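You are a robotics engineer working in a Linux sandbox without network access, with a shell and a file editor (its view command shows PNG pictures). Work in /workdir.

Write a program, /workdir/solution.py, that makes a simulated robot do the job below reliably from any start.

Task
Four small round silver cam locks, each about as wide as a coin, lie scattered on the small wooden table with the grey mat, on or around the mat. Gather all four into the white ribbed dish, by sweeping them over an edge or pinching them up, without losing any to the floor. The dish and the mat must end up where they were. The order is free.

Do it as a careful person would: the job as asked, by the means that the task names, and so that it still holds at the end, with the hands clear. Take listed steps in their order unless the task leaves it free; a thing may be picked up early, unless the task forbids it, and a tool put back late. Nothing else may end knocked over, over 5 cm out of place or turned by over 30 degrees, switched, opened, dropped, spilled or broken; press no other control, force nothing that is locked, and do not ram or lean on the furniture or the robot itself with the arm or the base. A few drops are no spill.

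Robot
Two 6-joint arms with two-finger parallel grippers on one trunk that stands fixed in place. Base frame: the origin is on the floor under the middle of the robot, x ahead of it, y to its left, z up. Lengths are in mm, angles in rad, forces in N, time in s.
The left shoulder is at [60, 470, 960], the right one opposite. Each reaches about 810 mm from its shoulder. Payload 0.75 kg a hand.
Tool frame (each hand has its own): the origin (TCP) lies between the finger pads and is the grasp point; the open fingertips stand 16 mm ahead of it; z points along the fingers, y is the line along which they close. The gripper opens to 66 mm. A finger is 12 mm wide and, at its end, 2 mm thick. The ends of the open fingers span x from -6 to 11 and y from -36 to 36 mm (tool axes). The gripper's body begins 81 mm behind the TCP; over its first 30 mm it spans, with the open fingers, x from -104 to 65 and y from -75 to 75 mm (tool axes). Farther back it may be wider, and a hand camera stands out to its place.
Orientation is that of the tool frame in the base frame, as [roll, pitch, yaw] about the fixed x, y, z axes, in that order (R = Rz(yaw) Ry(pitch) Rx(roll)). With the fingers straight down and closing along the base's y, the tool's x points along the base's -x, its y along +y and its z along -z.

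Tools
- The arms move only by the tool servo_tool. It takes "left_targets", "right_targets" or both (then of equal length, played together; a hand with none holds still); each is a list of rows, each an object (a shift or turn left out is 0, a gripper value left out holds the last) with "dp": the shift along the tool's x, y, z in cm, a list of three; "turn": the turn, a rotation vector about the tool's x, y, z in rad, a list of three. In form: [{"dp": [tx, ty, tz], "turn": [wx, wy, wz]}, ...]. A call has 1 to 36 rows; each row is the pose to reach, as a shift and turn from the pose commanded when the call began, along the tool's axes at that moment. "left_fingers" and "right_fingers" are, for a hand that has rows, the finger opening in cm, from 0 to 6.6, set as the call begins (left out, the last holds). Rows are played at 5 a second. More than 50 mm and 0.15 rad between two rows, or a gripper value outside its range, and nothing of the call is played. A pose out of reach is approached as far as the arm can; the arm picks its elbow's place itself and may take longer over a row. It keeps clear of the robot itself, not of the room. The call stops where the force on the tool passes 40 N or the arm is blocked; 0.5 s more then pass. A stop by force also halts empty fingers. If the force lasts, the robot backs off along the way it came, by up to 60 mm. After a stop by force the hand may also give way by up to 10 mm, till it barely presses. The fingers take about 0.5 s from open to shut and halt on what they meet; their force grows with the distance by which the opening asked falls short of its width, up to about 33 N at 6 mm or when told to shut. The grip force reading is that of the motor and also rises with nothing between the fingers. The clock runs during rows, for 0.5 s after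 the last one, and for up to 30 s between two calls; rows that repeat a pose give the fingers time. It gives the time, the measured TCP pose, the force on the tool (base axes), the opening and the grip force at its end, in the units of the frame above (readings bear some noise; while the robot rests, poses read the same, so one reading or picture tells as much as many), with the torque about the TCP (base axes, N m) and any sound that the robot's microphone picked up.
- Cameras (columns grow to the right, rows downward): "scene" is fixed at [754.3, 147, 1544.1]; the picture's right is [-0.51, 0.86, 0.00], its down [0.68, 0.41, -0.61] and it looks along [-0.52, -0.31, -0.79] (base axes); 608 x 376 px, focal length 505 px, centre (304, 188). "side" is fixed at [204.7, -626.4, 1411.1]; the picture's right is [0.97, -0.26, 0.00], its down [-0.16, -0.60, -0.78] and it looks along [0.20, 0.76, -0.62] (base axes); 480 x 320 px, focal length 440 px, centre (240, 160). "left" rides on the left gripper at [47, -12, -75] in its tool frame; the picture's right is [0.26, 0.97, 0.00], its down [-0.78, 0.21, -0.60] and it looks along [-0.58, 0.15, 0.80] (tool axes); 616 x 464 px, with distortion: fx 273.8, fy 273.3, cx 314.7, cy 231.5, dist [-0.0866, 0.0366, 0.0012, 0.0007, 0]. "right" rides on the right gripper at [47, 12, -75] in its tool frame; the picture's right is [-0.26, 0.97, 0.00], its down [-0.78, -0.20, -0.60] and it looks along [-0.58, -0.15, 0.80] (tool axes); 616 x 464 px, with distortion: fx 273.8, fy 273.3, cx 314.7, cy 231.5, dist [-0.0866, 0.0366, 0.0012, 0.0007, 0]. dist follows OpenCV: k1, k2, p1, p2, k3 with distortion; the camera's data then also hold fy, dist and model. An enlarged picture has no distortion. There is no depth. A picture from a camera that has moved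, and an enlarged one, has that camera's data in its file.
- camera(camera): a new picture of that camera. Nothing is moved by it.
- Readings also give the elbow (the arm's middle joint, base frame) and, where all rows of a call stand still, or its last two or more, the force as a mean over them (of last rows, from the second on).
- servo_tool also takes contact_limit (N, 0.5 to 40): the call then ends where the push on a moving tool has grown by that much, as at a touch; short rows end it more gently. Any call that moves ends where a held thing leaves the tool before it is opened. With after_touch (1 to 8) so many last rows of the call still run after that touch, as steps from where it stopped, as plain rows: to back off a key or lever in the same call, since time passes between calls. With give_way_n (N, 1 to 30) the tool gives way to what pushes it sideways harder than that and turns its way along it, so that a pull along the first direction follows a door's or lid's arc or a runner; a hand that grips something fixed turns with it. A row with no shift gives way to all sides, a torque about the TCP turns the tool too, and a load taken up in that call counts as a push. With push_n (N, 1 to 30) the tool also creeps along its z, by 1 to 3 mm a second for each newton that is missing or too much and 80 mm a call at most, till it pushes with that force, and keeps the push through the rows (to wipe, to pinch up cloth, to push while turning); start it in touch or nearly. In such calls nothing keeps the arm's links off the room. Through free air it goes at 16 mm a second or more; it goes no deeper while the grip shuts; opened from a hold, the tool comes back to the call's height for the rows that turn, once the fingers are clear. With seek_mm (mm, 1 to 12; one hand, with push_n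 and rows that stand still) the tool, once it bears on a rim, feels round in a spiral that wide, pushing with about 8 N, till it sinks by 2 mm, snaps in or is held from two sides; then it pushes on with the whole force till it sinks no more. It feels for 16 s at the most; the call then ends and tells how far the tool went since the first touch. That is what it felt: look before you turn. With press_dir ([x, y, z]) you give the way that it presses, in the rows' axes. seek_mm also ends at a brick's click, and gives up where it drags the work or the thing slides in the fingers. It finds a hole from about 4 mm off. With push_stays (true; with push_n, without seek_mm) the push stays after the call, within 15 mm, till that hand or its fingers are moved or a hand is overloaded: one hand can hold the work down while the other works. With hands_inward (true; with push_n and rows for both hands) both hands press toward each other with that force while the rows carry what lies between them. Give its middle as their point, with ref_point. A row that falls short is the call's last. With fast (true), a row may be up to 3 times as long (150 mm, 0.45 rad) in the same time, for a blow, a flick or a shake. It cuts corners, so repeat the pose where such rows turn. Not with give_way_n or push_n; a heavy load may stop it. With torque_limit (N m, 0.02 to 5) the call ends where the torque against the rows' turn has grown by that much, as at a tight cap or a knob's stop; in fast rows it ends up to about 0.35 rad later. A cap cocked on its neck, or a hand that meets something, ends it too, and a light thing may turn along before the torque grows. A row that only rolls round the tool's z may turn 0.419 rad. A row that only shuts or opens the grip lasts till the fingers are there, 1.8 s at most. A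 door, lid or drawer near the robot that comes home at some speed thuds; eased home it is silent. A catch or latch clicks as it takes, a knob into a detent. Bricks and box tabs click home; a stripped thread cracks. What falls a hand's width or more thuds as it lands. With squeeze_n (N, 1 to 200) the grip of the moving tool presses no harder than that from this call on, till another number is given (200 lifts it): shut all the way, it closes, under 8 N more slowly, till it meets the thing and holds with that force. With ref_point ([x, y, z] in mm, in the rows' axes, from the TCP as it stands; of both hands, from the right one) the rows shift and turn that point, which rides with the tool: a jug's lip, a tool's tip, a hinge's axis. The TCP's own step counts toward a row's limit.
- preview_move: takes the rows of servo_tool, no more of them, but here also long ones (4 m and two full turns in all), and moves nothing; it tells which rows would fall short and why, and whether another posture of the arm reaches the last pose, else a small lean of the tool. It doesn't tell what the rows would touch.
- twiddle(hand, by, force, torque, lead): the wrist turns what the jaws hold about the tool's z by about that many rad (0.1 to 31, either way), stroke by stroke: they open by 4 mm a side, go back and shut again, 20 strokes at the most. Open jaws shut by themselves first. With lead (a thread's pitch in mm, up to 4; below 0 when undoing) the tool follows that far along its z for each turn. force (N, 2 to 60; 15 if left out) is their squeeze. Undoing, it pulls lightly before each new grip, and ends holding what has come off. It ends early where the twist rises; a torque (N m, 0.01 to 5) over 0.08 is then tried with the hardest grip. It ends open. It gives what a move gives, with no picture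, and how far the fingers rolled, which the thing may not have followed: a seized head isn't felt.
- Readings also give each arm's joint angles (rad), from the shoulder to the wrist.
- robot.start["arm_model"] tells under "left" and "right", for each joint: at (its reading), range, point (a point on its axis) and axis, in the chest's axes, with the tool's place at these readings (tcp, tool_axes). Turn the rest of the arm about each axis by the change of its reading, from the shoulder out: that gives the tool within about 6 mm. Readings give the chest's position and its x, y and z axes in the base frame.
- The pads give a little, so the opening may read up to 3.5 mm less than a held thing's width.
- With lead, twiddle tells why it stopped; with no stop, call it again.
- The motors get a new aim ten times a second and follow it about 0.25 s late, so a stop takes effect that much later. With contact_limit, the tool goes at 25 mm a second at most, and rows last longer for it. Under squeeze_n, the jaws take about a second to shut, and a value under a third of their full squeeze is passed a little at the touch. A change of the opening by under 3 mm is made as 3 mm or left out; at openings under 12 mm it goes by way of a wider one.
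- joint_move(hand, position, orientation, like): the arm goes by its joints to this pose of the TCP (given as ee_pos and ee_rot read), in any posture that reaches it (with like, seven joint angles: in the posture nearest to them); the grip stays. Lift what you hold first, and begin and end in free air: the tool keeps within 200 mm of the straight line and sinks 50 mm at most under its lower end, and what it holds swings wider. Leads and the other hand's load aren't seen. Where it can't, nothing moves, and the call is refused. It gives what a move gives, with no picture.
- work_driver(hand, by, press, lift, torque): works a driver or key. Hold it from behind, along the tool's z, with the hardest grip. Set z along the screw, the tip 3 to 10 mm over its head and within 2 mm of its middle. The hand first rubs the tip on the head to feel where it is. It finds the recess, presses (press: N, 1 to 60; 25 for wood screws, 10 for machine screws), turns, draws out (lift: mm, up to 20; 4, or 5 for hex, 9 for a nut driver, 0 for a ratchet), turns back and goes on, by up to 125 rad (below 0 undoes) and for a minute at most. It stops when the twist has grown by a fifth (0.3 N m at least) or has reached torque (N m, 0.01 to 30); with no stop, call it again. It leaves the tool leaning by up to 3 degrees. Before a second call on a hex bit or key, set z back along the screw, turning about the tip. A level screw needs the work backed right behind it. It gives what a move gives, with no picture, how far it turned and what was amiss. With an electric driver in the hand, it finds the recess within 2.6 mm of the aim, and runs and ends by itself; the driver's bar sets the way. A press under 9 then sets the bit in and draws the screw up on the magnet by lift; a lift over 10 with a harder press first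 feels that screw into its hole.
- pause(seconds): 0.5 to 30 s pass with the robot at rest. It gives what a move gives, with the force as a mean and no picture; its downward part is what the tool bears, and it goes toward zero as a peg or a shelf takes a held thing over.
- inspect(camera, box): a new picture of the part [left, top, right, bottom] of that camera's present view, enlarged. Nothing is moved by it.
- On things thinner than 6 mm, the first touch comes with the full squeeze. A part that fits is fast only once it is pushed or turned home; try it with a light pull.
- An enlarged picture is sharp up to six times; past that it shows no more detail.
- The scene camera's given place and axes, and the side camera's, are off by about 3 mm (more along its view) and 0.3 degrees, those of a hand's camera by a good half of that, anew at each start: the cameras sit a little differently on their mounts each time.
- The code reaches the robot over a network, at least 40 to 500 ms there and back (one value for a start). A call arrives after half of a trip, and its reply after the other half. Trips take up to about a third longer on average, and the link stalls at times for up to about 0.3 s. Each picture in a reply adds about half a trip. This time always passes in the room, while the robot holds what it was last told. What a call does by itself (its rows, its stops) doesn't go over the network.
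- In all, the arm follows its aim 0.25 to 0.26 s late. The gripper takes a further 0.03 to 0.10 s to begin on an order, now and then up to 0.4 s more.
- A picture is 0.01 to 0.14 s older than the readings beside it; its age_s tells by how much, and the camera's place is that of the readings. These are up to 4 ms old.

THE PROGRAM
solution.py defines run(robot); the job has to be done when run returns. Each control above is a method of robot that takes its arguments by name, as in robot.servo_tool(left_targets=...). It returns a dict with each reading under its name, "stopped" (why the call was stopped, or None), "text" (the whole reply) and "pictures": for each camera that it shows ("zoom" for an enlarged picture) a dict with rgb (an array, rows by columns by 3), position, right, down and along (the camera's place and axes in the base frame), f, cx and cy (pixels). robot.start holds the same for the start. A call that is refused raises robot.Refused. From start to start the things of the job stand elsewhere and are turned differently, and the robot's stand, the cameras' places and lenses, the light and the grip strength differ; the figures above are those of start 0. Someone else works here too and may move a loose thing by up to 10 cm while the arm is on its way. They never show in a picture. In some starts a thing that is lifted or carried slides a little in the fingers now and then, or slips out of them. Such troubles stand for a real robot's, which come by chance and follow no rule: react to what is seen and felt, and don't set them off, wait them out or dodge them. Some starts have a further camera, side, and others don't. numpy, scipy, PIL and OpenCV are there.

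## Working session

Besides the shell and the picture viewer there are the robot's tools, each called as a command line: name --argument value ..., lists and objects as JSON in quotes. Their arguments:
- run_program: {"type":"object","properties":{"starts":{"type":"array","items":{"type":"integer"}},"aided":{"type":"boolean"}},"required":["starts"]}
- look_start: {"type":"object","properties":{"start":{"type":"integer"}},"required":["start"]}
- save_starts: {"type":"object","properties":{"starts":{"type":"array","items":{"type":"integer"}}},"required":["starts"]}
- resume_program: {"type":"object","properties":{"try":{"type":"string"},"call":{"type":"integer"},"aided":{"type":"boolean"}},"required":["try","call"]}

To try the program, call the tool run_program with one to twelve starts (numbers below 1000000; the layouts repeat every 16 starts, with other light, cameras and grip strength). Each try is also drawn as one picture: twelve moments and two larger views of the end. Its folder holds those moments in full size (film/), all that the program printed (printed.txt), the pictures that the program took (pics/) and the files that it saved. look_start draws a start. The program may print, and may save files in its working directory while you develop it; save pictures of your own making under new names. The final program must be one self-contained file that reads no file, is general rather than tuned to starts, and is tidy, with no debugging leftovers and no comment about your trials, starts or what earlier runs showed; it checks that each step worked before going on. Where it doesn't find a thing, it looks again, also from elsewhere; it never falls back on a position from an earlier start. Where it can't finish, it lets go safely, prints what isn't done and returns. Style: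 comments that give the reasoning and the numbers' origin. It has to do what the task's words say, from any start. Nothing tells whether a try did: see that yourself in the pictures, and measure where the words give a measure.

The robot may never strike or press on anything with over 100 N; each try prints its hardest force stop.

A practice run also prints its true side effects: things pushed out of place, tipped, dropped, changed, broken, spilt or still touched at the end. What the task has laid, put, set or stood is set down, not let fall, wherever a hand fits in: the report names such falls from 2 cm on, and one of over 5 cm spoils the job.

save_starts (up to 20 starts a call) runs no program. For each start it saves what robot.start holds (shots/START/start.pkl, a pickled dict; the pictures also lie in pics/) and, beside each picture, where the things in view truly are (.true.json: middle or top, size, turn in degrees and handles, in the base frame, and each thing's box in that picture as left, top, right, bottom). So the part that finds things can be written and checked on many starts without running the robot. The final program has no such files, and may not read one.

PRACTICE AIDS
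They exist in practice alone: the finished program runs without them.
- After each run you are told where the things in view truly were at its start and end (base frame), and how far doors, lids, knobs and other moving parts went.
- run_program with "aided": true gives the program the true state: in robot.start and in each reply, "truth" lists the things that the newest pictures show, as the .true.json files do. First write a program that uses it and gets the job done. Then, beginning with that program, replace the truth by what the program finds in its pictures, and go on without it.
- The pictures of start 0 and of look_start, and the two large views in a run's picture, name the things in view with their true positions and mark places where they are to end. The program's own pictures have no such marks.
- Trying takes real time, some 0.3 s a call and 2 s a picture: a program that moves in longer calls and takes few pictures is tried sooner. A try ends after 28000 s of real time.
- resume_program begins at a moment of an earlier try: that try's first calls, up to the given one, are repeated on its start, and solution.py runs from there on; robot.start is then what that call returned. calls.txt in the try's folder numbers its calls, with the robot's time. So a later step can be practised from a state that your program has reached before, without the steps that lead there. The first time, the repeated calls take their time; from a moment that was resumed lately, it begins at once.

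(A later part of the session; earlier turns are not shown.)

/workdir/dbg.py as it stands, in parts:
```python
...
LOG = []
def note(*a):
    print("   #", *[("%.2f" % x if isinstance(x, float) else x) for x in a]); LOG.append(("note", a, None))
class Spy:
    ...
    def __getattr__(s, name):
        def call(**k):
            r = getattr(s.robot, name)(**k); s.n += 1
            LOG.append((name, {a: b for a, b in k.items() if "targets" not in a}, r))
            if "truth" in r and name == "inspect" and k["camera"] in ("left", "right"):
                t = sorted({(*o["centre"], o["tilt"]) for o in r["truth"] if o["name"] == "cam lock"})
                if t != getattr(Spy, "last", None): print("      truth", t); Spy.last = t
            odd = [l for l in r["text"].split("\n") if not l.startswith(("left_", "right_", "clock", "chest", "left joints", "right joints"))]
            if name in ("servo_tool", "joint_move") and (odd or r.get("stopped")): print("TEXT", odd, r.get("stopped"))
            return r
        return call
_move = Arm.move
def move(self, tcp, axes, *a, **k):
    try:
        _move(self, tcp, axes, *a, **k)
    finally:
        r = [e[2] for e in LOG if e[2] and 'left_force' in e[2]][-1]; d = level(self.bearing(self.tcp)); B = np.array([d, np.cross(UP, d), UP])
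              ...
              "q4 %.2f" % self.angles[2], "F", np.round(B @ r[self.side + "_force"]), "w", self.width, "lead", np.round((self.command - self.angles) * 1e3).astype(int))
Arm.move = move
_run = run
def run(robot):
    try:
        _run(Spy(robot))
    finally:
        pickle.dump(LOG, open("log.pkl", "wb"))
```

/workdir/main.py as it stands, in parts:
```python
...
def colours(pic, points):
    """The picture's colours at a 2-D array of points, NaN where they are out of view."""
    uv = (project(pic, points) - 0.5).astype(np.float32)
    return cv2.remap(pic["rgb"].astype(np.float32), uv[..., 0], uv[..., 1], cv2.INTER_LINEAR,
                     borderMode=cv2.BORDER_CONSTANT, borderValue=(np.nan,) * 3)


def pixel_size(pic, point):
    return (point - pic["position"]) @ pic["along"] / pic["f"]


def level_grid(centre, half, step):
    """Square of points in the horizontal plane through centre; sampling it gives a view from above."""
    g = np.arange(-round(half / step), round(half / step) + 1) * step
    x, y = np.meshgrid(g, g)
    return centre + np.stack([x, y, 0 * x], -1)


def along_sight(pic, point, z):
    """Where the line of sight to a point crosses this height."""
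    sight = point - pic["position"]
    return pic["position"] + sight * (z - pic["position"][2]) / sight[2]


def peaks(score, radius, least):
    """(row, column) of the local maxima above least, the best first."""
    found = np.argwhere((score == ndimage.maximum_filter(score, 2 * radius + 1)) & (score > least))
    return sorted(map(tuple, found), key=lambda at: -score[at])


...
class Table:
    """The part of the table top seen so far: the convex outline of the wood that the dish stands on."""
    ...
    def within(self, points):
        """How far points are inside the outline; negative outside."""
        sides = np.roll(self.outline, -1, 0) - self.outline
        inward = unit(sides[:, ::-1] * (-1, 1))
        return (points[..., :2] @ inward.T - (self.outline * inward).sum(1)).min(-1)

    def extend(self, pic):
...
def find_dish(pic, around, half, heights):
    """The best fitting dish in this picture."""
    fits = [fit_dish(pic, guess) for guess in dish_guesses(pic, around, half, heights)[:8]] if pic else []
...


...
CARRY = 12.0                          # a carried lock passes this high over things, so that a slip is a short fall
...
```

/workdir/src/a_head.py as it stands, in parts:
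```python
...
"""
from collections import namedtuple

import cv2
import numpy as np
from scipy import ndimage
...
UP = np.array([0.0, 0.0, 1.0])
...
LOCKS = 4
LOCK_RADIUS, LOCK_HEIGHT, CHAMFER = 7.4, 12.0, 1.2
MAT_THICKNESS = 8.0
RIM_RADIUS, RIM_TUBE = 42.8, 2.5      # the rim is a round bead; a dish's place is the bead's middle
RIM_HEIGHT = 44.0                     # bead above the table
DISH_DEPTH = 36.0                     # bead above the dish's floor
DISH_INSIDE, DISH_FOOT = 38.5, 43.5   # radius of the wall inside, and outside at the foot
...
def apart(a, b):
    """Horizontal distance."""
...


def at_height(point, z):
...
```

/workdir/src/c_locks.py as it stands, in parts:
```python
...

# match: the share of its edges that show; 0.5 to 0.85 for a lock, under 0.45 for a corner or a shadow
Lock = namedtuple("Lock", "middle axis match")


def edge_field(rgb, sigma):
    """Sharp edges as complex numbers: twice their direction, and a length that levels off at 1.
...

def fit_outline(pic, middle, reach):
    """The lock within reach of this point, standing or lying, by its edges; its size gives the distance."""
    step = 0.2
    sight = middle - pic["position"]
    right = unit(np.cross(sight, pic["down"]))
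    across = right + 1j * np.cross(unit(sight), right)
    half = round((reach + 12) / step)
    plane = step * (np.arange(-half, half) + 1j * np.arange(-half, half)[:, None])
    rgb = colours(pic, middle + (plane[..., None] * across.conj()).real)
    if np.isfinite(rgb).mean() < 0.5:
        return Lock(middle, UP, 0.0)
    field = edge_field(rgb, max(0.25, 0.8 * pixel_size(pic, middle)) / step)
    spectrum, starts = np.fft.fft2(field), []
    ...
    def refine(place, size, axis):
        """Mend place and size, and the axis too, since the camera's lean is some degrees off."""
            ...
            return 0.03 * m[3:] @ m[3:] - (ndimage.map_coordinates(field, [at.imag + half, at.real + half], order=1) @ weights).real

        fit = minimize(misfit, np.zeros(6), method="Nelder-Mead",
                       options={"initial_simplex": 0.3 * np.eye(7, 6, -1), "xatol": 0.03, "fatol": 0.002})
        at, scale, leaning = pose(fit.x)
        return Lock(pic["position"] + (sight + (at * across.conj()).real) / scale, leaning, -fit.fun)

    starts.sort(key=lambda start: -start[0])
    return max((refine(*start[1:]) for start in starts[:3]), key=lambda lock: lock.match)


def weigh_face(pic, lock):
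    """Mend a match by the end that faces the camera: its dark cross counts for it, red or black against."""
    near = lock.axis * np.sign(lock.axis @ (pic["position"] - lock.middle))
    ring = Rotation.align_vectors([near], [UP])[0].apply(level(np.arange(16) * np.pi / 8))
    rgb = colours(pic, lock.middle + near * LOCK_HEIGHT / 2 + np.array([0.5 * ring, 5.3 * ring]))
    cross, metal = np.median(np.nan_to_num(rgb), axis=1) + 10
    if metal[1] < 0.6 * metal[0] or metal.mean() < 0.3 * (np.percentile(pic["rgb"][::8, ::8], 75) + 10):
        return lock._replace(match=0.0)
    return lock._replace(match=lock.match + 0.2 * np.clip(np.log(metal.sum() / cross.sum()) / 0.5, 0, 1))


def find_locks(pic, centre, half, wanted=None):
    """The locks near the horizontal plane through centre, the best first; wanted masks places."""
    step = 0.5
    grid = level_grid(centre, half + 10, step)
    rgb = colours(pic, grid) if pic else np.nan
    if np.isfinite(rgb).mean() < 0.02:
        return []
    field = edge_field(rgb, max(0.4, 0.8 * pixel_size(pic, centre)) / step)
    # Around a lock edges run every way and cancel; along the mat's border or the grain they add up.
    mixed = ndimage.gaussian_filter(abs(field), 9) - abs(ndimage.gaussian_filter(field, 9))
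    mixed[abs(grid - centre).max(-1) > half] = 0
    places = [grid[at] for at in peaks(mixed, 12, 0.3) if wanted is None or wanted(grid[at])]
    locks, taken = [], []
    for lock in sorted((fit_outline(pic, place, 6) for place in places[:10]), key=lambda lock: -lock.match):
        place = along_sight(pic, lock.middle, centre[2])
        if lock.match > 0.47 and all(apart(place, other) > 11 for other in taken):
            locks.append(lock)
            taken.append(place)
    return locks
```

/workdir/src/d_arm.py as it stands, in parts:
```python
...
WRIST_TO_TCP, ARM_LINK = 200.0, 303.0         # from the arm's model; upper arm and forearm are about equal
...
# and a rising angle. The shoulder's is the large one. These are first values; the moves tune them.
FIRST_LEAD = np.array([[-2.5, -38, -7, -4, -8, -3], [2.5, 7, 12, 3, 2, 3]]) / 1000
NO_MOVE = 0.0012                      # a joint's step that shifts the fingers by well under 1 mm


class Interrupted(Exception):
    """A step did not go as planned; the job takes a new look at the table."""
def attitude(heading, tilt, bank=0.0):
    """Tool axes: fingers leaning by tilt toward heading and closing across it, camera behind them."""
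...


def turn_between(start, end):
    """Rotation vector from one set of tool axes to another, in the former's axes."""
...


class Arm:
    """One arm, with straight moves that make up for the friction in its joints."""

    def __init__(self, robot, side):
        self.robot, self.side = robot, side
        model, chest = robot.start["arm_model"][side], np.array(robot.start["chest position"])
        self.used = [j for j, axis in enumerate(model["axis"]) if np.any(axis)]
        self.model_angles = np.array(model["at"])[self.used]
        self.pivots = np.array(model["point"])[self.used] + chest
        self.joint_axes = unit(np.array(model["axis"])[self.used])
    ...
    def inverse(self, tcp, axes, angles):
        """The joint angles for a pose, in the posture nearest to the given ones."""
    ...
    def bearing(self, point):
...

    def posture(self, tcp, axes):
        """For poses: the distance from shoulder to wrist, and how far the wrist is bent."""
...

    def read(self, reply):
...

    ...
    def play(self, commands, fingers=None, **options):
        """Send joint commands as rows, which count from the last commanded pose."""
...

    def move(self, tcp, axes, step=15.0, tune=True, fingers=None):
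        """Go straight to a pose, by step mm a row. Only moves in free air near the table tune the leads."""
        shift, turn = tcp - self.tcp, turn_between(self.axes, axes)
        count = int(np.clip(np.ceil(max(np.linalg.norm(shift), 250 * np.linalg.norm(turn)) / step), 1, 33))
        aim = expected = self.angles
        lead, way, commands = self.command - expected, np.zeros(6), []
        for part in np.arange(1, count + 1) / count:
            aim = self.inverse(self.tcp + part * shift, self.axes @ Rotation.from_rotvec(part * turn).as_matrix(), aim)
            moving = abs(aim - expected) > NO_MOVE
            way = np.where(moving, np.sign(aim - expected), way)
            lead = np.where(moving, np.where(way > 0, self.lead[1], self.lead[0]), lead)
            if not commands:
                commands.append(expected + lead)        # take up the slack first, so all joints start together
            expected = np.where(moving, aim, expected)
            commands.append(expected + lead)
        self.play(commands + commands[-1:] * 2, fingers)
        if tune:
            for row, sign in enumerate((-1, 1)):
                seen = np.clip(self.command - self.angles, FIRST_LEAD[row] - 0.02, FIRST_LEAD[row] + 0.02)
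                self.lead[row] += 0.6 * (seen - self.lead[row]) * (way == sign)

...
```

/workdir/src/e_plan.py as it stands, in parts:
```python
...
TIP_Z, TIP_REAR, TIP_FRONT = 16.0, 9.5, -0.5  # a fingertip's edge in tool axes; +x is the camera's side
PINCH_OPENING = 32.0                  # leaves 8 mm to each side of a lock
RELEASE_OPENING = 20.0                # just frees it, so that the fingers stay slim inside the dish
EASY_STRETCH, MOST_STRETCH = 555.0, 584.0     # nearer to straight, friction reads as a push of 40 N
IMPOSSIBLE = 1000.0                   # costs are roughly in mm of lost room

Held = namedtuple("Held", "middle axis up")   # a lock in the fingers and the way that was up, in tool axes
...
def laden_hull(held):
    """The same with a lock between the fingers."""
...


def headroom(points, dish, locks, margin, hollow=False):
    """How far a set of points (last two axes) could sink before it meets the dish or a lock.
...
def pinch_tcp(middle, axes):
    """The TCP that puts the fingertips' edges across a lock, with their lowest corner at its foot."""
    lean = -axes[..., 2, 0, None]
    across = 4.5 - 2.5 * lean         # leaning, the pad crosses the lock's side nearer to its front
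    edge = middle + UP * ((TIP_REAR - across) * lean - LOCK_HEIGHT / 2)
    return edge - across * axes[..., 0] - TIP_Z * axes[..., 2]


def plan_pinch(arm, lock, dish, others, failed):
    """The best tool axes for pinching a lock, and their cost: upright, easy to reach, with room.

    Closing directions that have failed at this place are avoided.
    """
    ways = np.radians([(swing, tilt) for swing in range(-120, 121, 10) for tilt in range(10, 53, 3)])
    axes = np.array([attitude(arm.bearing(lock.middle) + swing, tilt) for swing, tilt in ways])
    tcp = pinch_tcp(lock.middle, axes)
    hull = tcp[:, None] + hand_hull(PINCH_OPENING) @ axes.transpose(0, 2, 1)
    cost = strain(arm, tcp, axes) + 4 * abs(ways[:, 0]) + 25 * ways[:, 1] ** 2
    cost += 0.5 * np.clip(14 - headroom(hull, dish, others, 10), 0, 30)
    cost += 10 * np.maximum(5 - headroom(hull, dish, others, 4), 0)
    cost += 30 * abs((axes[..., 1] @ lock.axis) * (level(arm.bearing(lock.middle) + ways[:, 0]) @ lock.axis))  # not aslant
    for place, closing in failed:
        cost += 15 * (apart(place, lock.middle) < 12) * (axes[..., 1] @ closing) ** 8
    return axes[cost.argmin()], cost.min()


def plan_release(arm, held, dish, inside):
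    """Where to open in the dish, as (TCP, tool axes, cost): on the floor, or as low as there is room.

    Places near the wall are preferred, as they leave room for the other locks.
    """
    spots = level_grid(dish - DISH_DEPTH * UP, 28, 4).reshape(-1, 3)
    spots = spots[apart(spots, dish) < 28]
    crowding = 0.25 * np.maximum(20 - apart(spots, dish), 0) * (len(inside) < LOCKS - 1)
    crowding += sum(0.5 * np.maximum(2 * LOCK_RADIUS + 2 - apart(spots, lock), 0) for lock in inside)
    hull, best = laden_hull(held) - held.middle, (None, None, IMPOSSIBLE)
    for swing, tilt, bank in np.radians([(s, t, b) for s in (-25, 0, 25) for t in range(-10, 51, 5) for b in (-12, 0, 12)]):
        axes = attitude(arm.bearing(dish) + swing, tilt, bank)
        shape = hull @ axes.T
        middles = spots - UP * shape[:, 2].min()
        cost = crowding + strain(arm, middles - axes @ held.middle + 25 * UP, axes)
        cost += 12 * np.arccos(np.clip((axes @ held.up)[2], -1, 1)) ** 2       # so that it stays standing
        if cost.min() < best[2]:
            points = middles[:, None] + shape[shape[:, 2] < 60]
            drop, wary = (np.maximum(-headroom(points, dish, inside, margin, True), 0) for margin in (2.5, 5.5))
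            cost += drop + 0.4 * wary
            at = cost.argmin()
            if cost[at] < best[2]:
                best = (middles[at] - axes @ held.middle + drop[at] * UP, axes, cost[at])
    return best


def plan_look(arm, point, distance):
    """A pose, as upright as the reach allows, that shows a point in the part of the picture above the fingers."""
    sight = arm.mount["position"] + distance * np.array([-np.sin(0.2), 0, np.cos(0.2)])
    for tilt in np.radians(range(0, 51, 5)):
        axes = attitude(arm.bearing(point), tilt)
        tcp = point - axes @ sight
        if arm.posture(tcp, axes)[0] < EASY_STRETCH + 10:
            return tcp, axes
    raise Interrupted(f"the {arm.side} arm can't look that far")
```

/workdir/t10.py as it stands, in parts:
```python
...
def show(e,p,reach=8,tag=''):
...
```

View /workdir/v/m.png

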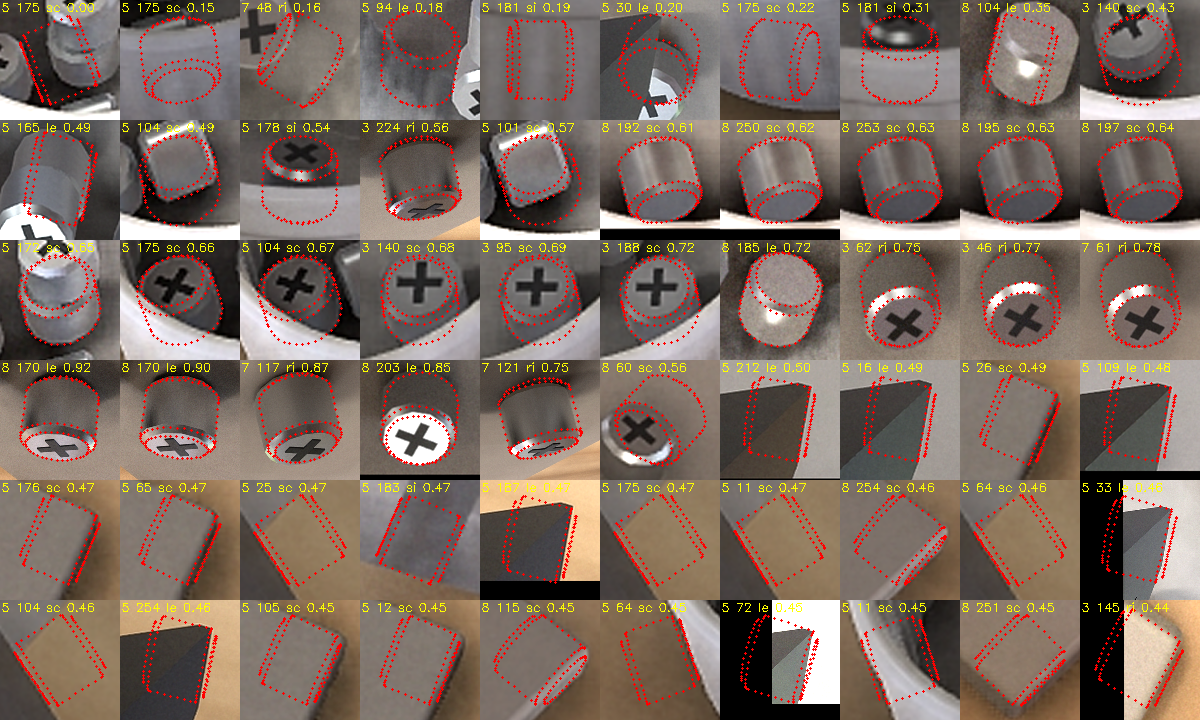

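```bash
cd /workdir && python - <<'E'
p='src/c_locks.py'; s=open(p).read()
s=s.replace('''# match: the share of its edges that show; 0.5 to 0.85 for a lock, under 0.45 for a corner or a shadow
Lock = namedtuple("Lock", "middle axis match")
''','''# match: the share of its edges that show, and up to 0.2 for its cross
Lock = namedtuple("Lock", "middle axis match")
LIKELY, SURE = 0.52, 0.65             # a corner of the mat or of a finger matches up to 0.5
''')
i=s.index("def weigh_face"); j=s.index("def find_locks")
weigh=s[i:j]; s=s[:i]
k=s.index("def fit_outline")
s=s[:k]+weigh+s[k:]
s=s.replace("def fit_outline(pic, middle, reach):\n","def fit_lock(pic, middle, reach):\n")
s=s.replace('''    step = 0.2
    sight = middle - pic["position"]
''','''    if pic is None:
        return Lock(middle, UP, 0.0)
    step = 0.2
    sight = middle - pic["position"]
''')
s=s.replace('''    return max((refine(*start[1:]) for start in starts[:3]), key=lambda lock: lock.match)
''','''    return max((weigh_face(pic, refine(*start[1:])) for start in starts[:4]), key=lambda lock: lock.match)
''')
s+='''def find_locks(pic, centre, half, wanted=None, least=LIKELY):
    """The locks near the horizontal plane through centre, the best first; wanted masks places."""
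    step = 0.5
    grid = level_grid(centre, half + 10, step)
    rgb = colours(pic, grid) if pic else np.nan
    if np.isfinite(rgb).mean() < 0.02:
        return []
    field = edge_field(rgb, max(0.4, 0.8 * pixel_size(pic, centre)) / step)
    # Around a lock edges run every way and cancel; along the mat's border or the grain they add up.
    mixed = ndimage.gaussian_filter(abs(field), 9) - abs(ndimage.gaussian_filter(field, 9))
    mixed[abs(grid - centre).max(-1) > half] = 0
    places = [grid[at] for at in peaks(mixed, 10, 0.3) if wanted is None or wanted(grid[at])]
    locks, taken = [], []
    for lock in sorted((fit_lock(pic, place, 8) for place in places[:12]), key=lambda lock: -lock.match):
        place = along_sight(pic, lock.middle, centre[2])
        if lock.match > least and all(apart(place, other) > 11 for other in taken):
            locks.append(lock)
            taken.append(place)
    return locks
'''
open(p,'w').write(s)

p='src/d_arm.py'; s=open(p).read()
s=s.replace('''FIRST_LEAD = np.array([[-2.5, -38, -7, -4, -8, -3], [2.5, 7, 12, 3, 2, 3]]) / 1000''','''FIRST_LEAD = np.array([[-2.5, -50, -14, -4, -8, -4], [2.5, -5, 3, 4, 4, 4]]) / 1000''')
s=s.replace('''class Arm:
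''','''def straight(start, end, step):
    """Poses (TCP, tool axes) from one to another, about step mm apart; a turn counts at 250 mm."""
    shift, turn = end[0] - start[0], turn_between(start[1], end[1])
    count = int(np.clip(np.ceil(max(np.linalg.norm(shift), 250 * np.linalg.norm(turn)) / step), 1, 28))
    return [(start[0] + part * shift, start[1] @ Rotation.from_rotvec(part * turn).as_matrix())
            for part in np.arange(1, count + 1) / count]


class Arm:
''')
i=s.index("    def move(self, tcp, axes")
s=s[:i]+'''    def follow(self, poses, tune=True, fingers=None):
        """Go through these poses, one a row. Only moves in free air near the table tune the leads."""
        aim = expected = self.angles
        lead, way, commands = self.command - expected, np.zeros(6), []
        for tcp, axes in poses:
            aim = self.inverse(tcp, axes, aim)
            moving = abs(aim - expected) > NO_MOVE
            way = np.where(moving, np.sign(aim - expected), way)
            lead = np.where(moving, np.where(way > 0, self.lead[1], self.lead[0]), lead)
            if not commands:
                commands.append(expected + lead)        # take up the slack first, so all joints start together
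            expected = np.where(moving, aim, expected)
            commands.append(expected + lead)
        self.play(commands + commands[-1:] * 2, fingers)
        if tune:
            for row, sign in enumerate((-1, 1)):
                seen = np.clip(self.command - self.angles, FIRST_LEAD[row] - 0.02, FIRST_LEAD[row] + 0.02)
                self.lead[row] += 0.6 * (seen - self.lead[row]) * (way == sign)

    def move(self, tcp, axes, step=15.0, **options):
        self.follow(straight((self.tcp, self.axes), (tcp, axes), step), **options)

    def settle(self, tcp, axes, step=5.0):
        """Move, and mend the miss until it is small; its height matters less."""
        for _ in range(4):
            self.move(tcp, axes, step)
            if apart(self.tcp, tcp) < 2 and abs(self.tcp[2] - tcp[2]) < 4:
                return
        if np.linalg.norm(self.tcp - tcp) > 8:
            raise Interrupted(f"the {self.side} arm doesn't get to its place")

    def insist(self, tcp, axes, step):
        """Move along a way that is known to be free; far out, friction alone can cause a stop."""
        for _ in range(3):
            try:
                self.move(tcp, axes, step, tune=False)
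                if np.linalg.norm(self.tcp - tcp) < 16:
                    return
            except Interrupted as why:
                print(why)
        raise Interrupted(f"the {self.side} arm is stuck")

    def lower(self, tcp, axes):
        """The last bit down. The arm yields 2 mm a newton, so an aim just past a surface is a light touch."""
        self.move(tcp, axes, 4, tune=False)
        if self.tcp[2] > tcp[2] + 2.5:
            self.move(tcp - min(self.tcp[2] - tcp[2] - 1, 3) * UP, axes, 4, tune=False)

    def grip(self, opening, **options):
        self.play([self.command] * 5, opening, **options)

    def holds(self):
        """Whether there is something between the shut fingers; it takes them a second to show a loss."""
        with suppress(Interrupted):
            self.grip(0)
        return self.width > EMPTY

    def park(self):
        """Put the hand beside the trunk, clear of the table and of the other arm."""
        tcp = self.shoulder + (190, -0.5 * self.shoulder[1], 90)
        axes = attitude(self.bearing(tcp), 0.15)
        if np.linalg.norm(self.tcp - tcp) > 30:
            self.insist(tcp, axes, 25)
            # Rows count from the last command, which stops leave unsure; a joint move sets it outright.
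            with suppress(self.robot.Refused):
                orientation = Rotation.from_matrix(axes).as_euler("xyz")
                self.read(self.robot.joint_move(hand=self.side, position=list(tcp), orientation=list(orientation)))
                self.command = self.inverse(tcp, axes, self.angles)
'''
s=s.replace('''NO_MOVE = 0.0012                      # a joint's step that shifts the fingers by well under 1 mm
''','''NO_MOVE = 0.0012                      # a joint's step that shifts the fingers by well under 1 mm
EMPTY, OVERFULL = 6.0, 21.0           # one lock between the fingers reads 10 to 19, as it is turned
''')
open(p,'w').write(s)

p='src/a_head.py'; s=open(p).read()
s=s.replace("from collections import namedtuple\n","from collections import namedtuple\nfrom contextlib import contextmanager, suppress\nfrom functools import partial\n")
open(p,'w').write(s)

p='src/e_plan.py'; s=open(p).read()
s=s.replace('''IMPOSSIBLE = 1000.0 ''','''CARRY = 14.0                          # a carried lock passes this high over things, so that a slip is a short fall
IMPOSSIBLE = 1000.0 ''')
s=s.replace('''    edge = middle + UP * ((TIP_REAR - across) * lean - LOCK_HEIGHT / 2)''','''    edge = middle + UP * ((TIP_REAR - across) * lean - LOCK_HEIGHT / 2 + 0.5)''')
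s=s.replace('''    """The best tool axes for pinching a lock, and their cost: upright, easy to reach, with room.

    Closing directions that have failed at this place are avoided.
    """
''','''    """The best tool axes for pinching a lock, and their cost: easy to reach, and with room.

    The hand leans about as it will have to over the dish, so that the lock travels upright.
    Closing directions that have failed at this place are avoided.
    """
    lean = np.arcsin(np.clip((apart(arm.shoulder, dish) - EASY_STRETCH) / WRIST_TO_TCP, 0, 0.65))
''')
s=s.replace("25 * ways[:, 1] ** 2","25 * (ways[:, 1] - lean) ** 2")
s=s.replace("for margin in (2.5, 5.5))","for margin in (3, 6))")
i=s.index("def plan_look")
s=s[:i]+'''def plan_carry(hull, start, end, dish, locks):
    """Poses from a pinch to over the dish, each as low as what lies near it allows."""
    poses = [start] + straight(start, end, 10)
    places, heights = np.array([tcp for tcp, _ in poses]), []
    for tcp, axes in poses:
        points = tcp + hull @ axes.T
        over_mat = points[:, 2].min() - (dish[2] - RIM_HEIGHT + MAT_THICKNESS)
        heights.append(tcp[2] + CARRY - min(over_mat, headroom(points, dish, locks, 14)))
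    heights = (np.array(heights) - 1.2 * apart(places[:, None], places)).max(1)      # ramps, not steps
    poses = [(at_height(tcp, z), axes) for (tcp, axes), z in zip(poses, heights)]
    return straight(start, poses[0], max(8, abs(heights[0] - start[0][2]) / 4.9)) + poses[1:]


def plan_look(arm, point, distance):
    """A pose that shows a point from as steeply above as the reach allows, clear of the fingers.

    The hand is rolled so that its camera is in front, where it gets farthest over the table.
    """
    sight = arm.mount["position"] + distance * np.array([-np.sin(0.2), 0, np.cos(0.2)])
    roll = Rotation.from_rotvec(2.6 * np.sign(arm.shoulder[1]) * UP).as_matrix()
    for tilt in np.radians(range(10, 56, 3)):
        axes = attitude(arm.bearing(point), tilt) @ roll
        tcp = point - axes @ sight
        if arm.posture(tcp, axes)[0] < EASY_STRETCH + 10:
            return tcp, axes
    raise Interrupted(f"the {arm.side} arm can't look that far")
'''
open(p,'w').write(s)
E
cat > src/f_job.py <<'E'


# --------------------------------------------------------------------------------------------- job

MOST_ROUNDS = 16                      # four locks, and room for some that are moved or slip
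TRAVEL = 30.0                         # empty fingertips travel this high over the rim
TILE = 180.0                          # a part of the table that one enlarged picture shows well enough


class Job:
    def __init__(self, robot):
        self.robot = robot
        self.arms = [Arm(robot, side) for side in ("left", "right")]
        self.fixed = [name for name in ("scene", "side") if name in robot.start["pictures"]]
        self.dish = self.table = None
        self.locks = []               # seen on the table
        self.inside = []              # seen in the dish, from its middle
        self.released = []            # where locks were let go, from the dish's middle
        self.failed = []              # (place, closing direction) of pinches that came to nothing

    # Looking

    def picture(self, camera):
        return self.robot.camera(camera=camera)["pictures"][camera]

    @contextmanager
    def hand_over(self, point, distance):
        """Hold the nearer hand's camera over a point for a while."""
        arm = min(self.arms, key=lambda arm: apart(arm.shoulder, point))
        arm.move(*plan_look(arm, point, distance), 25, tune=False, fingers=66)
        yield arm
        arm.park()

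    def locate_dish(self, pic):
        """Update the dish's place from a picture; False if that doesn't show it."""
        if self.dish is None:       # anywhere that the arms could work, at any table's height
            dish = find_dish(pic, np.array([500.0, 0, 0]), 400, np.arange(660, 1000, 30))
        else:
            dish = find_dish(pic, self.dish, 140, [self.dish[2]])
        note("dish", dish.share, dish.centre)
        if dish.share > 0.55:
            self.dish = dish.centre if self.dish is None else at_height(dish.centre, self.dish[2])
        return dish.share > 0.55

    def search_dish(self):
        """Look for the dish with the hands' cameras, from high above the space that the arms reach."""
        for y in (-100, 100, -300, 300):
            with self.hand_over(np.array([520.0, y, 800]), 340) as arm:
                pic = self.picture(arm.side)
            if self.locate_dish(pic):
                return True
        return False

    def count_inside(self, zoom):
        """Note the locks that a camera shows in the dish, unless another has shown more."""
        pic = zoom(self.dish - 15 * UP, 62)
        dish = find_dish(pic, self.dish, 30, [self.dish[2]])
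        if dish.share > 0.4:
            floor = dish.centre - dish.lean.apply((DISH_DEPTH - LOCK_HEIGHT / 2) * UP)
            locks = find_locks(pic, floor, DISH_INSIDE, lambda place: apart(place, floor) < DISH_INSIDE)
            seen = [dish.lean.inv().apply(along_sight(pic, lock.middle, floor[2]) - dish.centre) for lock in locks]
            self.inside = max(seen, self.inside, key=len)
            note("inside", dish.share, [(place.round(), round(lock.match, 2)) for place, lock in zip(seen, locks)])

    def look_into_dish(self):
        with self.hand_over(self.dish - 15 * UP, 200) as arm:
            self.count_inside(arm.zoom)

    def scan(self, zoom, tile, slack):
        """Add the locks that a camera shows on one tile, or up to slack mm beyond the table's outline."""
        def wanted(place):
            rim, behind = (along_sight(pic, place, z) for z in (self.dish[2], tile[2]))
            return (self.table.within(behind) > -slack and min(apart(place, self.dish), apart(rim, self.dish)) > RIM_RADIUS
                    and all(apart(place, lock.middle) > 20 for lock in self.locks))

        centre = tile + (MAT_THICKNESS + LOCK_HEIGHT / 2 - 1) * UP
        pic = zoom(centre, 0.73 * TILE)
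        for lock in find_locks(pic, centre, TILE / 2 + 8, wanted, 0.42):
            middle = along_sight(pic, lock.middle, centre[2])
            if lock.match < SURE:
                lock = fit_lock(zoom(middle, 20), middle, 6)
            if lock.match > LIKELY:
                self.locks.append(lock._replace(middle=middle))

    def survey(self):
        """Find the dish, the locks in it and those on the table; False if there is no dish."""
        views = [self.picture(name) for name in self.fixed]
        zooms = [partial(enlarge, self.robot, name, view) for name, view in zip(self.fixed, views)]
        if not (any(map(self.locate_dish, views)) or self.search_dish()):
            return False
        self.table = self.table or Table(self.dish)
        for view in views:
            self.table.extend(view)
        self.locks, self.inside = [], []
        self.count_inside(zooms[0])
        if len(self.inside) < len(self.released):       # the wall hides a strip of the floor
            self.look_into_dish()
        for zoom in zooms:
            for tile in self.table.tiles(TILE):
                if sum(lock.match > SURE for lock in self.locks) + len(self.inside) < LOCKS:
                    self.scan(zoom, tile, 0)
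        note("locks", [(lock.middle.round(), round(lock.match, 2)) for lock in self.locks])
        return True

    def search_table(self):
        """Go over the table with the hands' cameras, for a lock that the fixed cameras don't show."""
        if len(self.inside) >= len(self.released):
            self.look_into_dish()
        done = []
        while len(self.inside) < LOCKS and not self.choose():
            tiles = [tile for tile in self.table.tiles(TILE) if all(apart(tile, other) > TILE / 3 for other in done)]
            if not tiles:
                return None
            done.append(tiles[0])
            with self.hand_over(tiles[0], 330) as arm:
                self.table.extend(self.picture(arm.side))
                self.scan(arm.zoom, tiles[0], 25)
        return self.choose()

    def track(self, arm, lock):
        """Measure a lock anew from near by."""
        seen = fit_lock(arm.zoom(lock.middle, 21), lock.middle, 10)
        note("lock", seen.match, seen.middle, seen.middle - lock.middle, seen.axis)
        if seen.match < LIKELY or abs(seen.middle[2] - lock.middle[2]) > 12:
            raise Interrupted("the lock is no longer in its place")
        return seen

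    # Handling

    def choose(self):
        """The easiest pinch of all, as (arm, lock, tool axes), or None."""
        best, least = None, IMPOSSIBLE / 4
        for lock in self.locks:
            tries = sum(apart(place, lock.middle) < 12 for place, _ in self.failed)
            others = [other.middle for other in self.locks if other is not lock]
            for arm in self.arms if tries < (4 if lock.match > SURE else 2) else []:
                axes, cost = plan_pinch(arm, lock, self.dish, others, self.failed)
                # From far away the fingers must lean and can't go deep into the dish.
                distance = apart(arm.shoulder, self.dish)
                cost += 0.35 * max(distance - 620, 0) + IMPOSSIBLE * (distance > 745) + 200 * max(SURE - lock.match, 0)
                if cost < least:
                    best, least = (arm, lock, axes), cost
        return best

    def approach(self, arm, lock, axes):
        """Hover over a lock and plan the pinch by the hand's own picture; returns the lock and the axes."""
        def hover():
            # A little behind the lock, or a leaning hand's camera would look past it.
            tcp = pinch_tcp(lock.middle, axes) - 40 * axes[:, 2] * (1, 1, 0)
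            rise = self.dish[2] + TRAVEL - lock.middle[2] + LOCK_HEIGHT / 2
            arm.move(tcp + rise * UP, axes, 22, fingers=PINCH_OPENING)

        hover()
        seen = [other for other in find_locks(arm.zoom(lock.middle, 45), lock.middle, 35)
                if abs(other.middle[2] - lock.middle[2]) < 22 and apart(other.middle, self.dish) > RIM_RADIUS]
        if not seen:
            raise Interrupted("the lock is not where it was seen")
        seen.sort(key=lambda other: apart(other.middle, lock.middle))
        note("lock", seen[0].match, seen[0].middle, seen[0].middle - lock.middle, seen[0].axis)
        others = [other for other in self.locks if apart(other.middle, lock.middle) > 25]
        self.locks, lock = others + seen[1:], seen[0]
        axes, cost = plan_pinch(arm, lock, self.dish, [other.middle for other in self.locks], self.failed)
        if cost > IMPOSSIBLE / 4:
            raise Interrupted("there is no room to pinch the lock")
        if np.linalg.norm(turn_between(arm.axes, axes)) > 0.12:
            hover()
        return lock, axes

    def pinch(self, arm, lock, axes):
        """Take a lock between the fingertips; returns how it sits there."""
        arm.move(pinch_tcp(lock.middle, axes) + 26 * UP, axes, 10)
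        lock = self.track(arm, lock)
        for _ in range(3):
            arm.settle(pinch_tcp(lock.middle, axes) + 13 * UP, axes)
            arm.lower(pinch_tcp(lock.middle, axes), axes)
            lock = self.track(arm, lock)
            miss = (arm.tcp - pinch_tcp(lock.middle, axes)) @ np.array([np.cross(axes[:, 1], UP), axes[:, 1], UP]).T
            note("miss", miss)
            if abs(miss[0]) < 2.5 and abs(miss[1]) < 5 and miss[2] < 3.5:       # a pad is 10 mm wide
                break
        held = Held((lock.middle - arm.tcp) @ arm.axes * (1, 0, 1), lock.axis @ arm.axes, UP @ arm.axes)
        arm.grip(0, squeeze_n=20)
        if not EMPTY < arm.width < OVERFULL:
            raise Interrupted("the fingers didn't close on one lock")
        return held

    def deliver(self, arm, held):
        """Carry the held lock over the rim and down into the dish; returns its place from the dish's middle."""
        hull = laden_hull(held)
        inside = self.inside + (self.released if len(self.inside) < len(self.released) else [])
        tcp, axes, cost = plan_release(arm, held, self.dish, [self.dish + lock for lock in inside])
        if tcp is None:
            raise Interrupted("the dish is out of reach")
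        arm.follow(plan_carry(hull, (arm.tcp, arm.axes), (tcp, axes), self.dish, [lock.middle for lock in self.locks]))
        dish = find_dish(arm.zoom(self.dish - 15 * UP, 65), self.dish, 20, [self.dish[2]])
        centre = arm.tcp + dish.lean.inv().apply(dish.centre - arm.tcp)
        note("rim", dish.share, centre, cost, np.degrees(dish.lean.as_rotvec()), np.degrees(np.arcsin(-axes[2, 0])))
        if dish.share < 0.35 or np.linalg.norm(centre - self.dish) > 25:
            any(self.locate_dish(self.picture(name)) for name in [arm.side] + self.fixed)
            raise Interrupted("the dish is not where it was seen")
        tcp = tcp + centre - self.dish
        arm.settle(at_height(tcp, max(tcp[2] + 12, arm.tcp[2] - CARRY + 4)), axes)
        if arm.tcp[2] > tcp[2] + 17:
            arm.settle(tcp + 12 * UP, axes)
        arm.lower(tcp, axes)
        if arm.width < EMPTY:
            raise Interrupted("the lock has slipped out")
        note("release", arm.tcp + arm.axes @ held.middle - centre, (arm.tcp + hull @ arm.axes.T)[:, 2].min() - centre[2] + DISH_DEPTH)
        return at_height(arm.tcp + arm.axes @ held.middle - centre, LOCK_HEIGHT / 2 - DISH_DEPTH)

    def rise(self, arm):
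        """Straight up until the fingertips are well over the rim; the way up is always free."""
        if self.dish is not None and arm.tcp[2] < self.dish[2] + TRAVEL:
            arm.insist(at_height(arm.tcp, self.dish[2] + TRAVEL + TIP_Z + 5), arm.axes, 8)

    def gather(self, arm, lock, axes):
        """One lock from the table into the dish. The fingers are empty afterwards."""
        note("chosen", arm.side, lock.middle, np.degrees(np.arcsin(-axes[2, 0])))
        try:
            held = self.pinch(arm, *self.approach(arm, lock, axes))
        except Interrupted:
            self.failed.append((lock.middle, arm.axes[:, 1]))
            arm.grip(PINCH_OPENING)
            raise
        taken_at, axes = arm.tcp, arm.axes
        for _ in range(3):
            try:
                self.released.append(self.deliver(arm, held))
                return arm.grip(max(RELEASE_OPENING, arm.width + 6))
            except Interrupted as why:
                print(why)
            if not arm.holds():
                return None
        self.failed.append((lock.middle, axes[:, 1]))
        self.rise(arm)
        arm.insist(at_height(taken_at, arm.tcp[2]), axes, 12)
        arm.insist(taken_at, axes, 6)
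        return arm.grip(PINCH_OPENING)

    def withdraw(self):
        for arm in self.arms:
            self.rise(arm)
            arm.park()

    def work(self):
        """Each round takes a new look, so that locks which were moved or have slipped are found again."""
        for _ in range(MOST_ROUNDS):
            try:
                self.withdraw()
                choice = self.survey() and len(self.inside) < LOCKS and (self.choose() or self.search_table())
                if not choice:
                    break
                self.gather(*choice)
            except Interrupted as why:
                print(why)
        with suppress(Interrupted):
            self.withdraw()
        print(f"{len(self.inside)} of {LOCKS} cam locks are in the dish.")


def run(robot):
    Job(robot).work()
E
python - <<'E'
p='/workdir/dbg.py'; s=open(p).read()
s=s.replace('''_move = Arm.move
def move(self, tcp, axes, *a, **k):
    try:
        _move(self, tcp, axes, *a, **k)
''','''_follow = Arm.follow
ARMS = {}
def follow(self, poses, *a, **k):
    tcp, axes = poses[-1]; ARMS[self.side] = self
    try:
        _follow(self, poses, *a, **k)
''').replace("Arm.move = move","Arm.follow = follow").replace('"clock", "chest",','"clock", "chest", "stops so far",')
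s=s.replace('''        pickle.dump(LOG''','''        for a in ARMS.values(): print("LEADS", a.side, np.round(a.lead * 1e3).astype(int).tolist())
        pickle.dump(LOG''')
s=s.replace('''    print("   #", *[("%.2f" % x if isinstance(x, float) else x) for x in a])''','''    print("   #", *[("%.2f" % x if isinstance(x, float) else str(x).replace("array", "").replace("np.float64", "")) for x in a])''')
open(p,'w').write(s)
E
./build.sh dbg.py; python -c "import solution"; sed -i 's/fit_outline/fit_lock/g' t6.py t12.py; rm runs/009*/log.pkl; df -h . | tail -1
```

```text
/dev/vda        252G  2.4G   79G   3% /
```

run_program --starts '[3,8]' --aided true

```text
start 3: the program ran to its end; ended at 186 s after 107 calls; force stops 0; side effects: none; picture: runs/010_start3/film.png
truly, at the start (base frame, mm): cam lock middle [590.0, 10.0, 794.0], turned -90.0 degrees; ramekin middle [520.0, -110.0, 803.0], turned 0.0 degrees; cam lock middle [550.0, 70.0, 794.0], turned -90.0 degrees; cam lock middle [500.0, 10.0, 794.0], turned -90.0 degrees; cam lock middle [460.0, 70.0, 794.0], turned -90.0 degrees; heatproof iron mat middle [550.0, 50.0, 784.0], turned -90.0 degrees
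truly, at the end (base frame, mm): cam lock middle [511.0, -124.0, 794.0], turned -45.0 degrees; ramekin middle [520.0, -110.0, 803.0], turned 0.0 degrees; cam lock middle [503.0, -99.0, 794.0], turned -123.0 degrees; cam lock middle [527.0, -91.0, 794.0], turned -73.0 degrees; cam lock middle [529.0, -108.0, 794.0], turned -81.0 degrees; heatproof iron mat middle [550.0, 50.0, 784.0], turned -90.0 degrees
truly, parts that move: lift platform slides from 0 (shut) to 500 (open) mm: -0 at the start, -0 to -0 on the way, -0 at the end; cabinet lift crank turns from 0 (shut) to 360 (open) degrees: -0 at the start, -0 to -0 on the way, -0 at the end
 -1   8  -3]
   # dish 0.98 [ 516.6 -113.   823.7]
   # inside 0.97 [(([-15.,  10., -30.]), (0.88)), (([ 10.,   2., -30.]), (0.87)), (([  8.,  19., -30.]), (0.75))]
   # locks [(([587.,   8., 793.]), (0.98))]
   # chosen right [586.5   7.6 792.7] 43.00
[88] t151.2 r to [553.  -6. 872.] miss rtz [-1.8 -0.7 -1.8] rot 0.3 q4 1.03 F [-22.  -3.   3.] w 31.5 lead [  0  -4 -24   5   4  -7]
      truth [(504.0, -101.0, 794.0, 0), (527.0, -91.0, 794.0, 0), (529.0, -108.0, 794.0, 0), (590.0, 10.0, 794.0, 0)]
   # lock 0.94 [585.8  15.8 797.3] [-0.7  8.2  4.7] [-0. -0.  1.]
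[90] t153.8 r to [576.  12. 836.] miss rtz [0.6 0.1 0.1] rot 0.2 q4 0.90 F [-24.  -3.   6.] w 31.5 lead [  0  -8 -12  -5 -11   3]
   # lock 1.01 [584.2  14.7 797. ] [-1.6 -1.1 -0.3] [-0. -0.  1.]
[92] t156.0 r to [575.  11. 822.] miss rtz [-0.1  0.6 -1. ] rot 0.4 q4 0.93 F [5. 1. 4.] w 31.5 lead [  0  -7  -2 -13  -3  11]
[93] t158.1 r to [575.  11. 809.] miss rtz [ 0.3 -0.6 -0.2] rot 0.2 q4 0.92 F [-18.  -3.   6.] w 31.5 lead [  3 -10  -9 -14 -12  14]
   # lock 0.91 [583.1  14.7 796.9] [-1.1 -0.  -0.1] [-0. -0.  1.]
   # miss [ 1.5 -0.8 -0.1]
[96] t168.1 r to [ 514. -119.  864.] miss rtz [ 0.7  0.1 -0.3] rot 0.3 q4 0.91 F [-27.   0.  -1.] w 13.5 lead [ -1  -9 -13   0   4   0]
      truth [(504.0, -101.0, 794.0, 0), (514.0, -125.0, 847.0, 45), (527.0, -91.0, 794.0, 0), (529.0, -108.0, 794.0, 0)]
   # rim 0.56 [ 516.9 -107.8  826.5] 14.41 [ 1.1 -2.4  0. ] 5.00
[98] t170.2 r to [ 514. -114.  854.] miss rtz [ 0.6 -0.4  0.6] rot 0.3 q4 0.89 F [-20.  -1.   2.] w 13.5 lead [  3 -10  -8   2  -9   2]
[99] t172.4 r to [ 514. -114.  830.] miss rtz [1.4 0.5 1.8] rot 0.6 q4 0.93 F [ 5. -1.  6.] w 13.5 lead [ 0 -5 -3  5 -1 -7]
[100] t174.5 r to [ 514. -114.  818.] miss rtz [-1.1  0.7 -3.1] rot 0.4 q4 0.95 F [-26.   2.   0.] w 13.5 lead [ -1 -11  -6  -1  -2  -1]
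   # release [ -5.4  -8.1 -26.1] 0.47
[102] t180.0 r to [ 513. -114.  875.] miss rtz [-1.3 -1.7 -1.9] rot 0.6 q4 0.86 F [-1. -0. -8.] w 19.5 lead [ -1 -53  -8  -2  -4   2]
[103] t184.1 r to [ 250. -235. 1050.] miss rtz [-2.8 -1.5  7.6] rot 1.5 q4 1.91 F [12. -1.  4.] w 19.5 lead [  1 -23  -3   2   2   2]
   # dish 0.98 [ 516.6 -113.1  823.6]
   # inside 0.97 [(([ -8., -14., -30.]), (0.92)), (([-16.,  11., -30.]), (0.82)), (([ 10.,   2., -30.]), (0.82)), (([  8.,  19., -30.]), (0.75))]
   # locks []
4 of 4 cam locks are in the dish.
LEADS left [[-2, -50, -14, -4, -8, -4], [2, -5, 3, 4, 4, 4]]
LEADS right [[-1, -49, -11, -8, -3, -5], [3, -7, -2, 3, 3, 4]]

start 8: the program ran to its end; ended at 281 s after 169 calls; force stops 0; side effects: none; picture: runs/010_start8/film.png
truly, at the start (base frame, mm): cam lock middle [640.0, 105.0, 794.0], turned -90.0 degrees; ramekin middle [570.0, -15.0, 803.0], turned 0.0 degrees; cam lock middle [600.0, 165.0, 794.0], turned -90.0 degrees; cam lock middle [550.0, 105.0, 794.0], turned -90.0 degrees; cam lock middle [510.0, 165.0, 794.0], turned -90.0 degrees; heatproof iron mat middle [600.0, 145.0, 784.0], turned -90.0 degrees; lift platform middle [629.0, 75.0, 760.0], slid to -0.0 (shut 0.0, open 500.0)
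truly, at the end (base frame, mm): cam lock middle [590.0, -9.0, 794.0], turned 91.0 degrees; ramekin middle [570.0, -15.0, 803.0], turned 0.0 degrees; cam lock middle [574.0, -43.0, 794.0], turned -102.0 degrees; cam lock middle [587.0, -25.0, 794.0], turned -90.0 degrees; cam lock middle [574.0, -15.0, 794.0], turned -91.0 degrees; heatproof iron mat middle [600.0, 145.0, 784.0], turned -90.0 degrees
truly, parts that move: lift platform slides from 0 (shut) to 500 (open) mm: -0 at the start, -0 to -0 on the way, -0 at the end; cabinet lift crank turns from 0 (shut) to 360 (open) degrees: -0 at the start, -0 to -0 on the way, -0 at the end
1 F [15.  1.  5.] w 19.6 lead [  7 -26  -3  -3   7   9]
   # dish 0.96 [569.  -10.5 827.4]
   # inside 0.94 [(([  4.,  -0., -30.]), (0.92)), (([ 20.,   6., -30.]), (0.88)), (([ 17., -10., -30.]), (0.62))]
[116] t185.4 r to [518. -37. 919.] miss rtz [-1.   1.  -0.8] rot 0.4 q4 1.03 F [-25.  -0.  -2.] w 66.0 lead [ -3  -6 -13   1  -2  -5]
      truth [(574.0, -43.0, 794.0, 0), (574.0, -15.0, 794.0, 0), (587.0, -25.0, 794.0, 0), (590.0, -9.0, 794.0, 0)]
   # inside 0.95 [(([  1., -29., -29.]), (0.91)), (([  3.,  -1., -30.]), (0.89)), (([ 15., -11., -30.]), (0.81))]
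[118] t192.1 r to [ 250. -235. 1050.] miss rtz [-3.5  1.   6.2] rot 0.9 q4 1.91 F [14. -2.  5.] w 66.0 lead [  2 -27   1   1  -1   3]
   # locks []
[133] t204.8 l to [ 466.  101. 1025.] miss rtz [ 0.1 -0.3  2.5] rot 0.4 q4 1.10 F [-23.  -0.  -8.] w 65.6 lead [ -3  -2 -18   4   4  -4]
[138] t212.4 l to [ 250.  235. 1050.] miss rtz [-1.2 -1.2  7.5] rot 1.4 q4 1.91 F [13.  0.  4.] w 65.6 lead [  1 -28   4   1   0   5]
[140] t219.2 l to [ 587.  128. 1001.] miss rtz [ 0.4 -0.8  1.1] rot 0.2 q4 1.01 F [-26.  -1.  -6.] w 65.6 lead [ -4  -7 -13   5  -1  -5]
[144] t226.8 l to [ 250.  235. 1050.] miss rtz [-1.6 -1.5  7.9] rot 1.5 q4 1.91 F [14.  1.  3.] w 65.6 lead [  0 -25   2   2   2   0]
[146] t233.8 r to [ 479. -126. 1030.] miss rtz [-1.   0.6  0.1] rot 0.3 q4 0.96 F [-25.   1.  -8.] w 66.0 lead [ -4  -1 -20   5   5   0]
[150] t241.0 r to [ 250. -235. 1050.] miss rtz [-2.9 -0.3  6.4] rot 1.2 q4 1.91 F [14. -1.  3.] w 66.0 lead [  4 -26   0   4   3   8]
[152] t247.6 l to [ 485.  242. 1031.] miss rtz [ 1.1 -1.4  2.9] rot 0.6 q4 1.25 F [-20.  -1.  -9.] w 65.6 lead [ -4  -4 -12   0   3  -8]
[157] t254.7 l to [ 250.  235. 1050.] miss rtz [-1.6 -1.5  7.3] rot 1.5 q4 1.91 F [11. -1.  2.] w 65.6 lead [ -1 -26   1  -1   2   5]
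[159] t261.3 r to [ 595. -161. 1007.] miss rtz [-1.3 -0.1 -1.2] rot 0.1 q4 1.00 F [-25.   1.  -7.] w 66.0 lead [ -2   0 -27   3  11  -4]
[162] t268.0 r to [ 250. -235. 1050.] miss rtz [-3.1 -0.1  6.9] rot 1.0 q4 1.91 F [13. -1.  5.] w 66.0 lead [  4 -28   4   2  -3   7]
[164] t274.2 l to [ 615.  264. 1017.] miss rtz [ 0.  -0.9  1.1] rot 0.2 q4 0.97 F [-20.  -1.  -6.] w 65.6 lead [ -3  -5 -15   2   0  -5]
[168] t280.4 l to [ 250.  235. 1050.] miss rtz [-1.1 -1.2  7.6] rot 1.6 q4 1.91 F [13.  1.  4.] w 65.6 lead [  3 -27   2  -2   3  10]
3 of 4 cam locks are in the dish.
LEADS left [[-3, -48, -18, 1, -4, -7], [3, -6, -1, 5, 2, 1]]
LEADS right [[-2, -50, -14, -4, -8, -4], [2, -5, 3, 4, 4, 4]]
```

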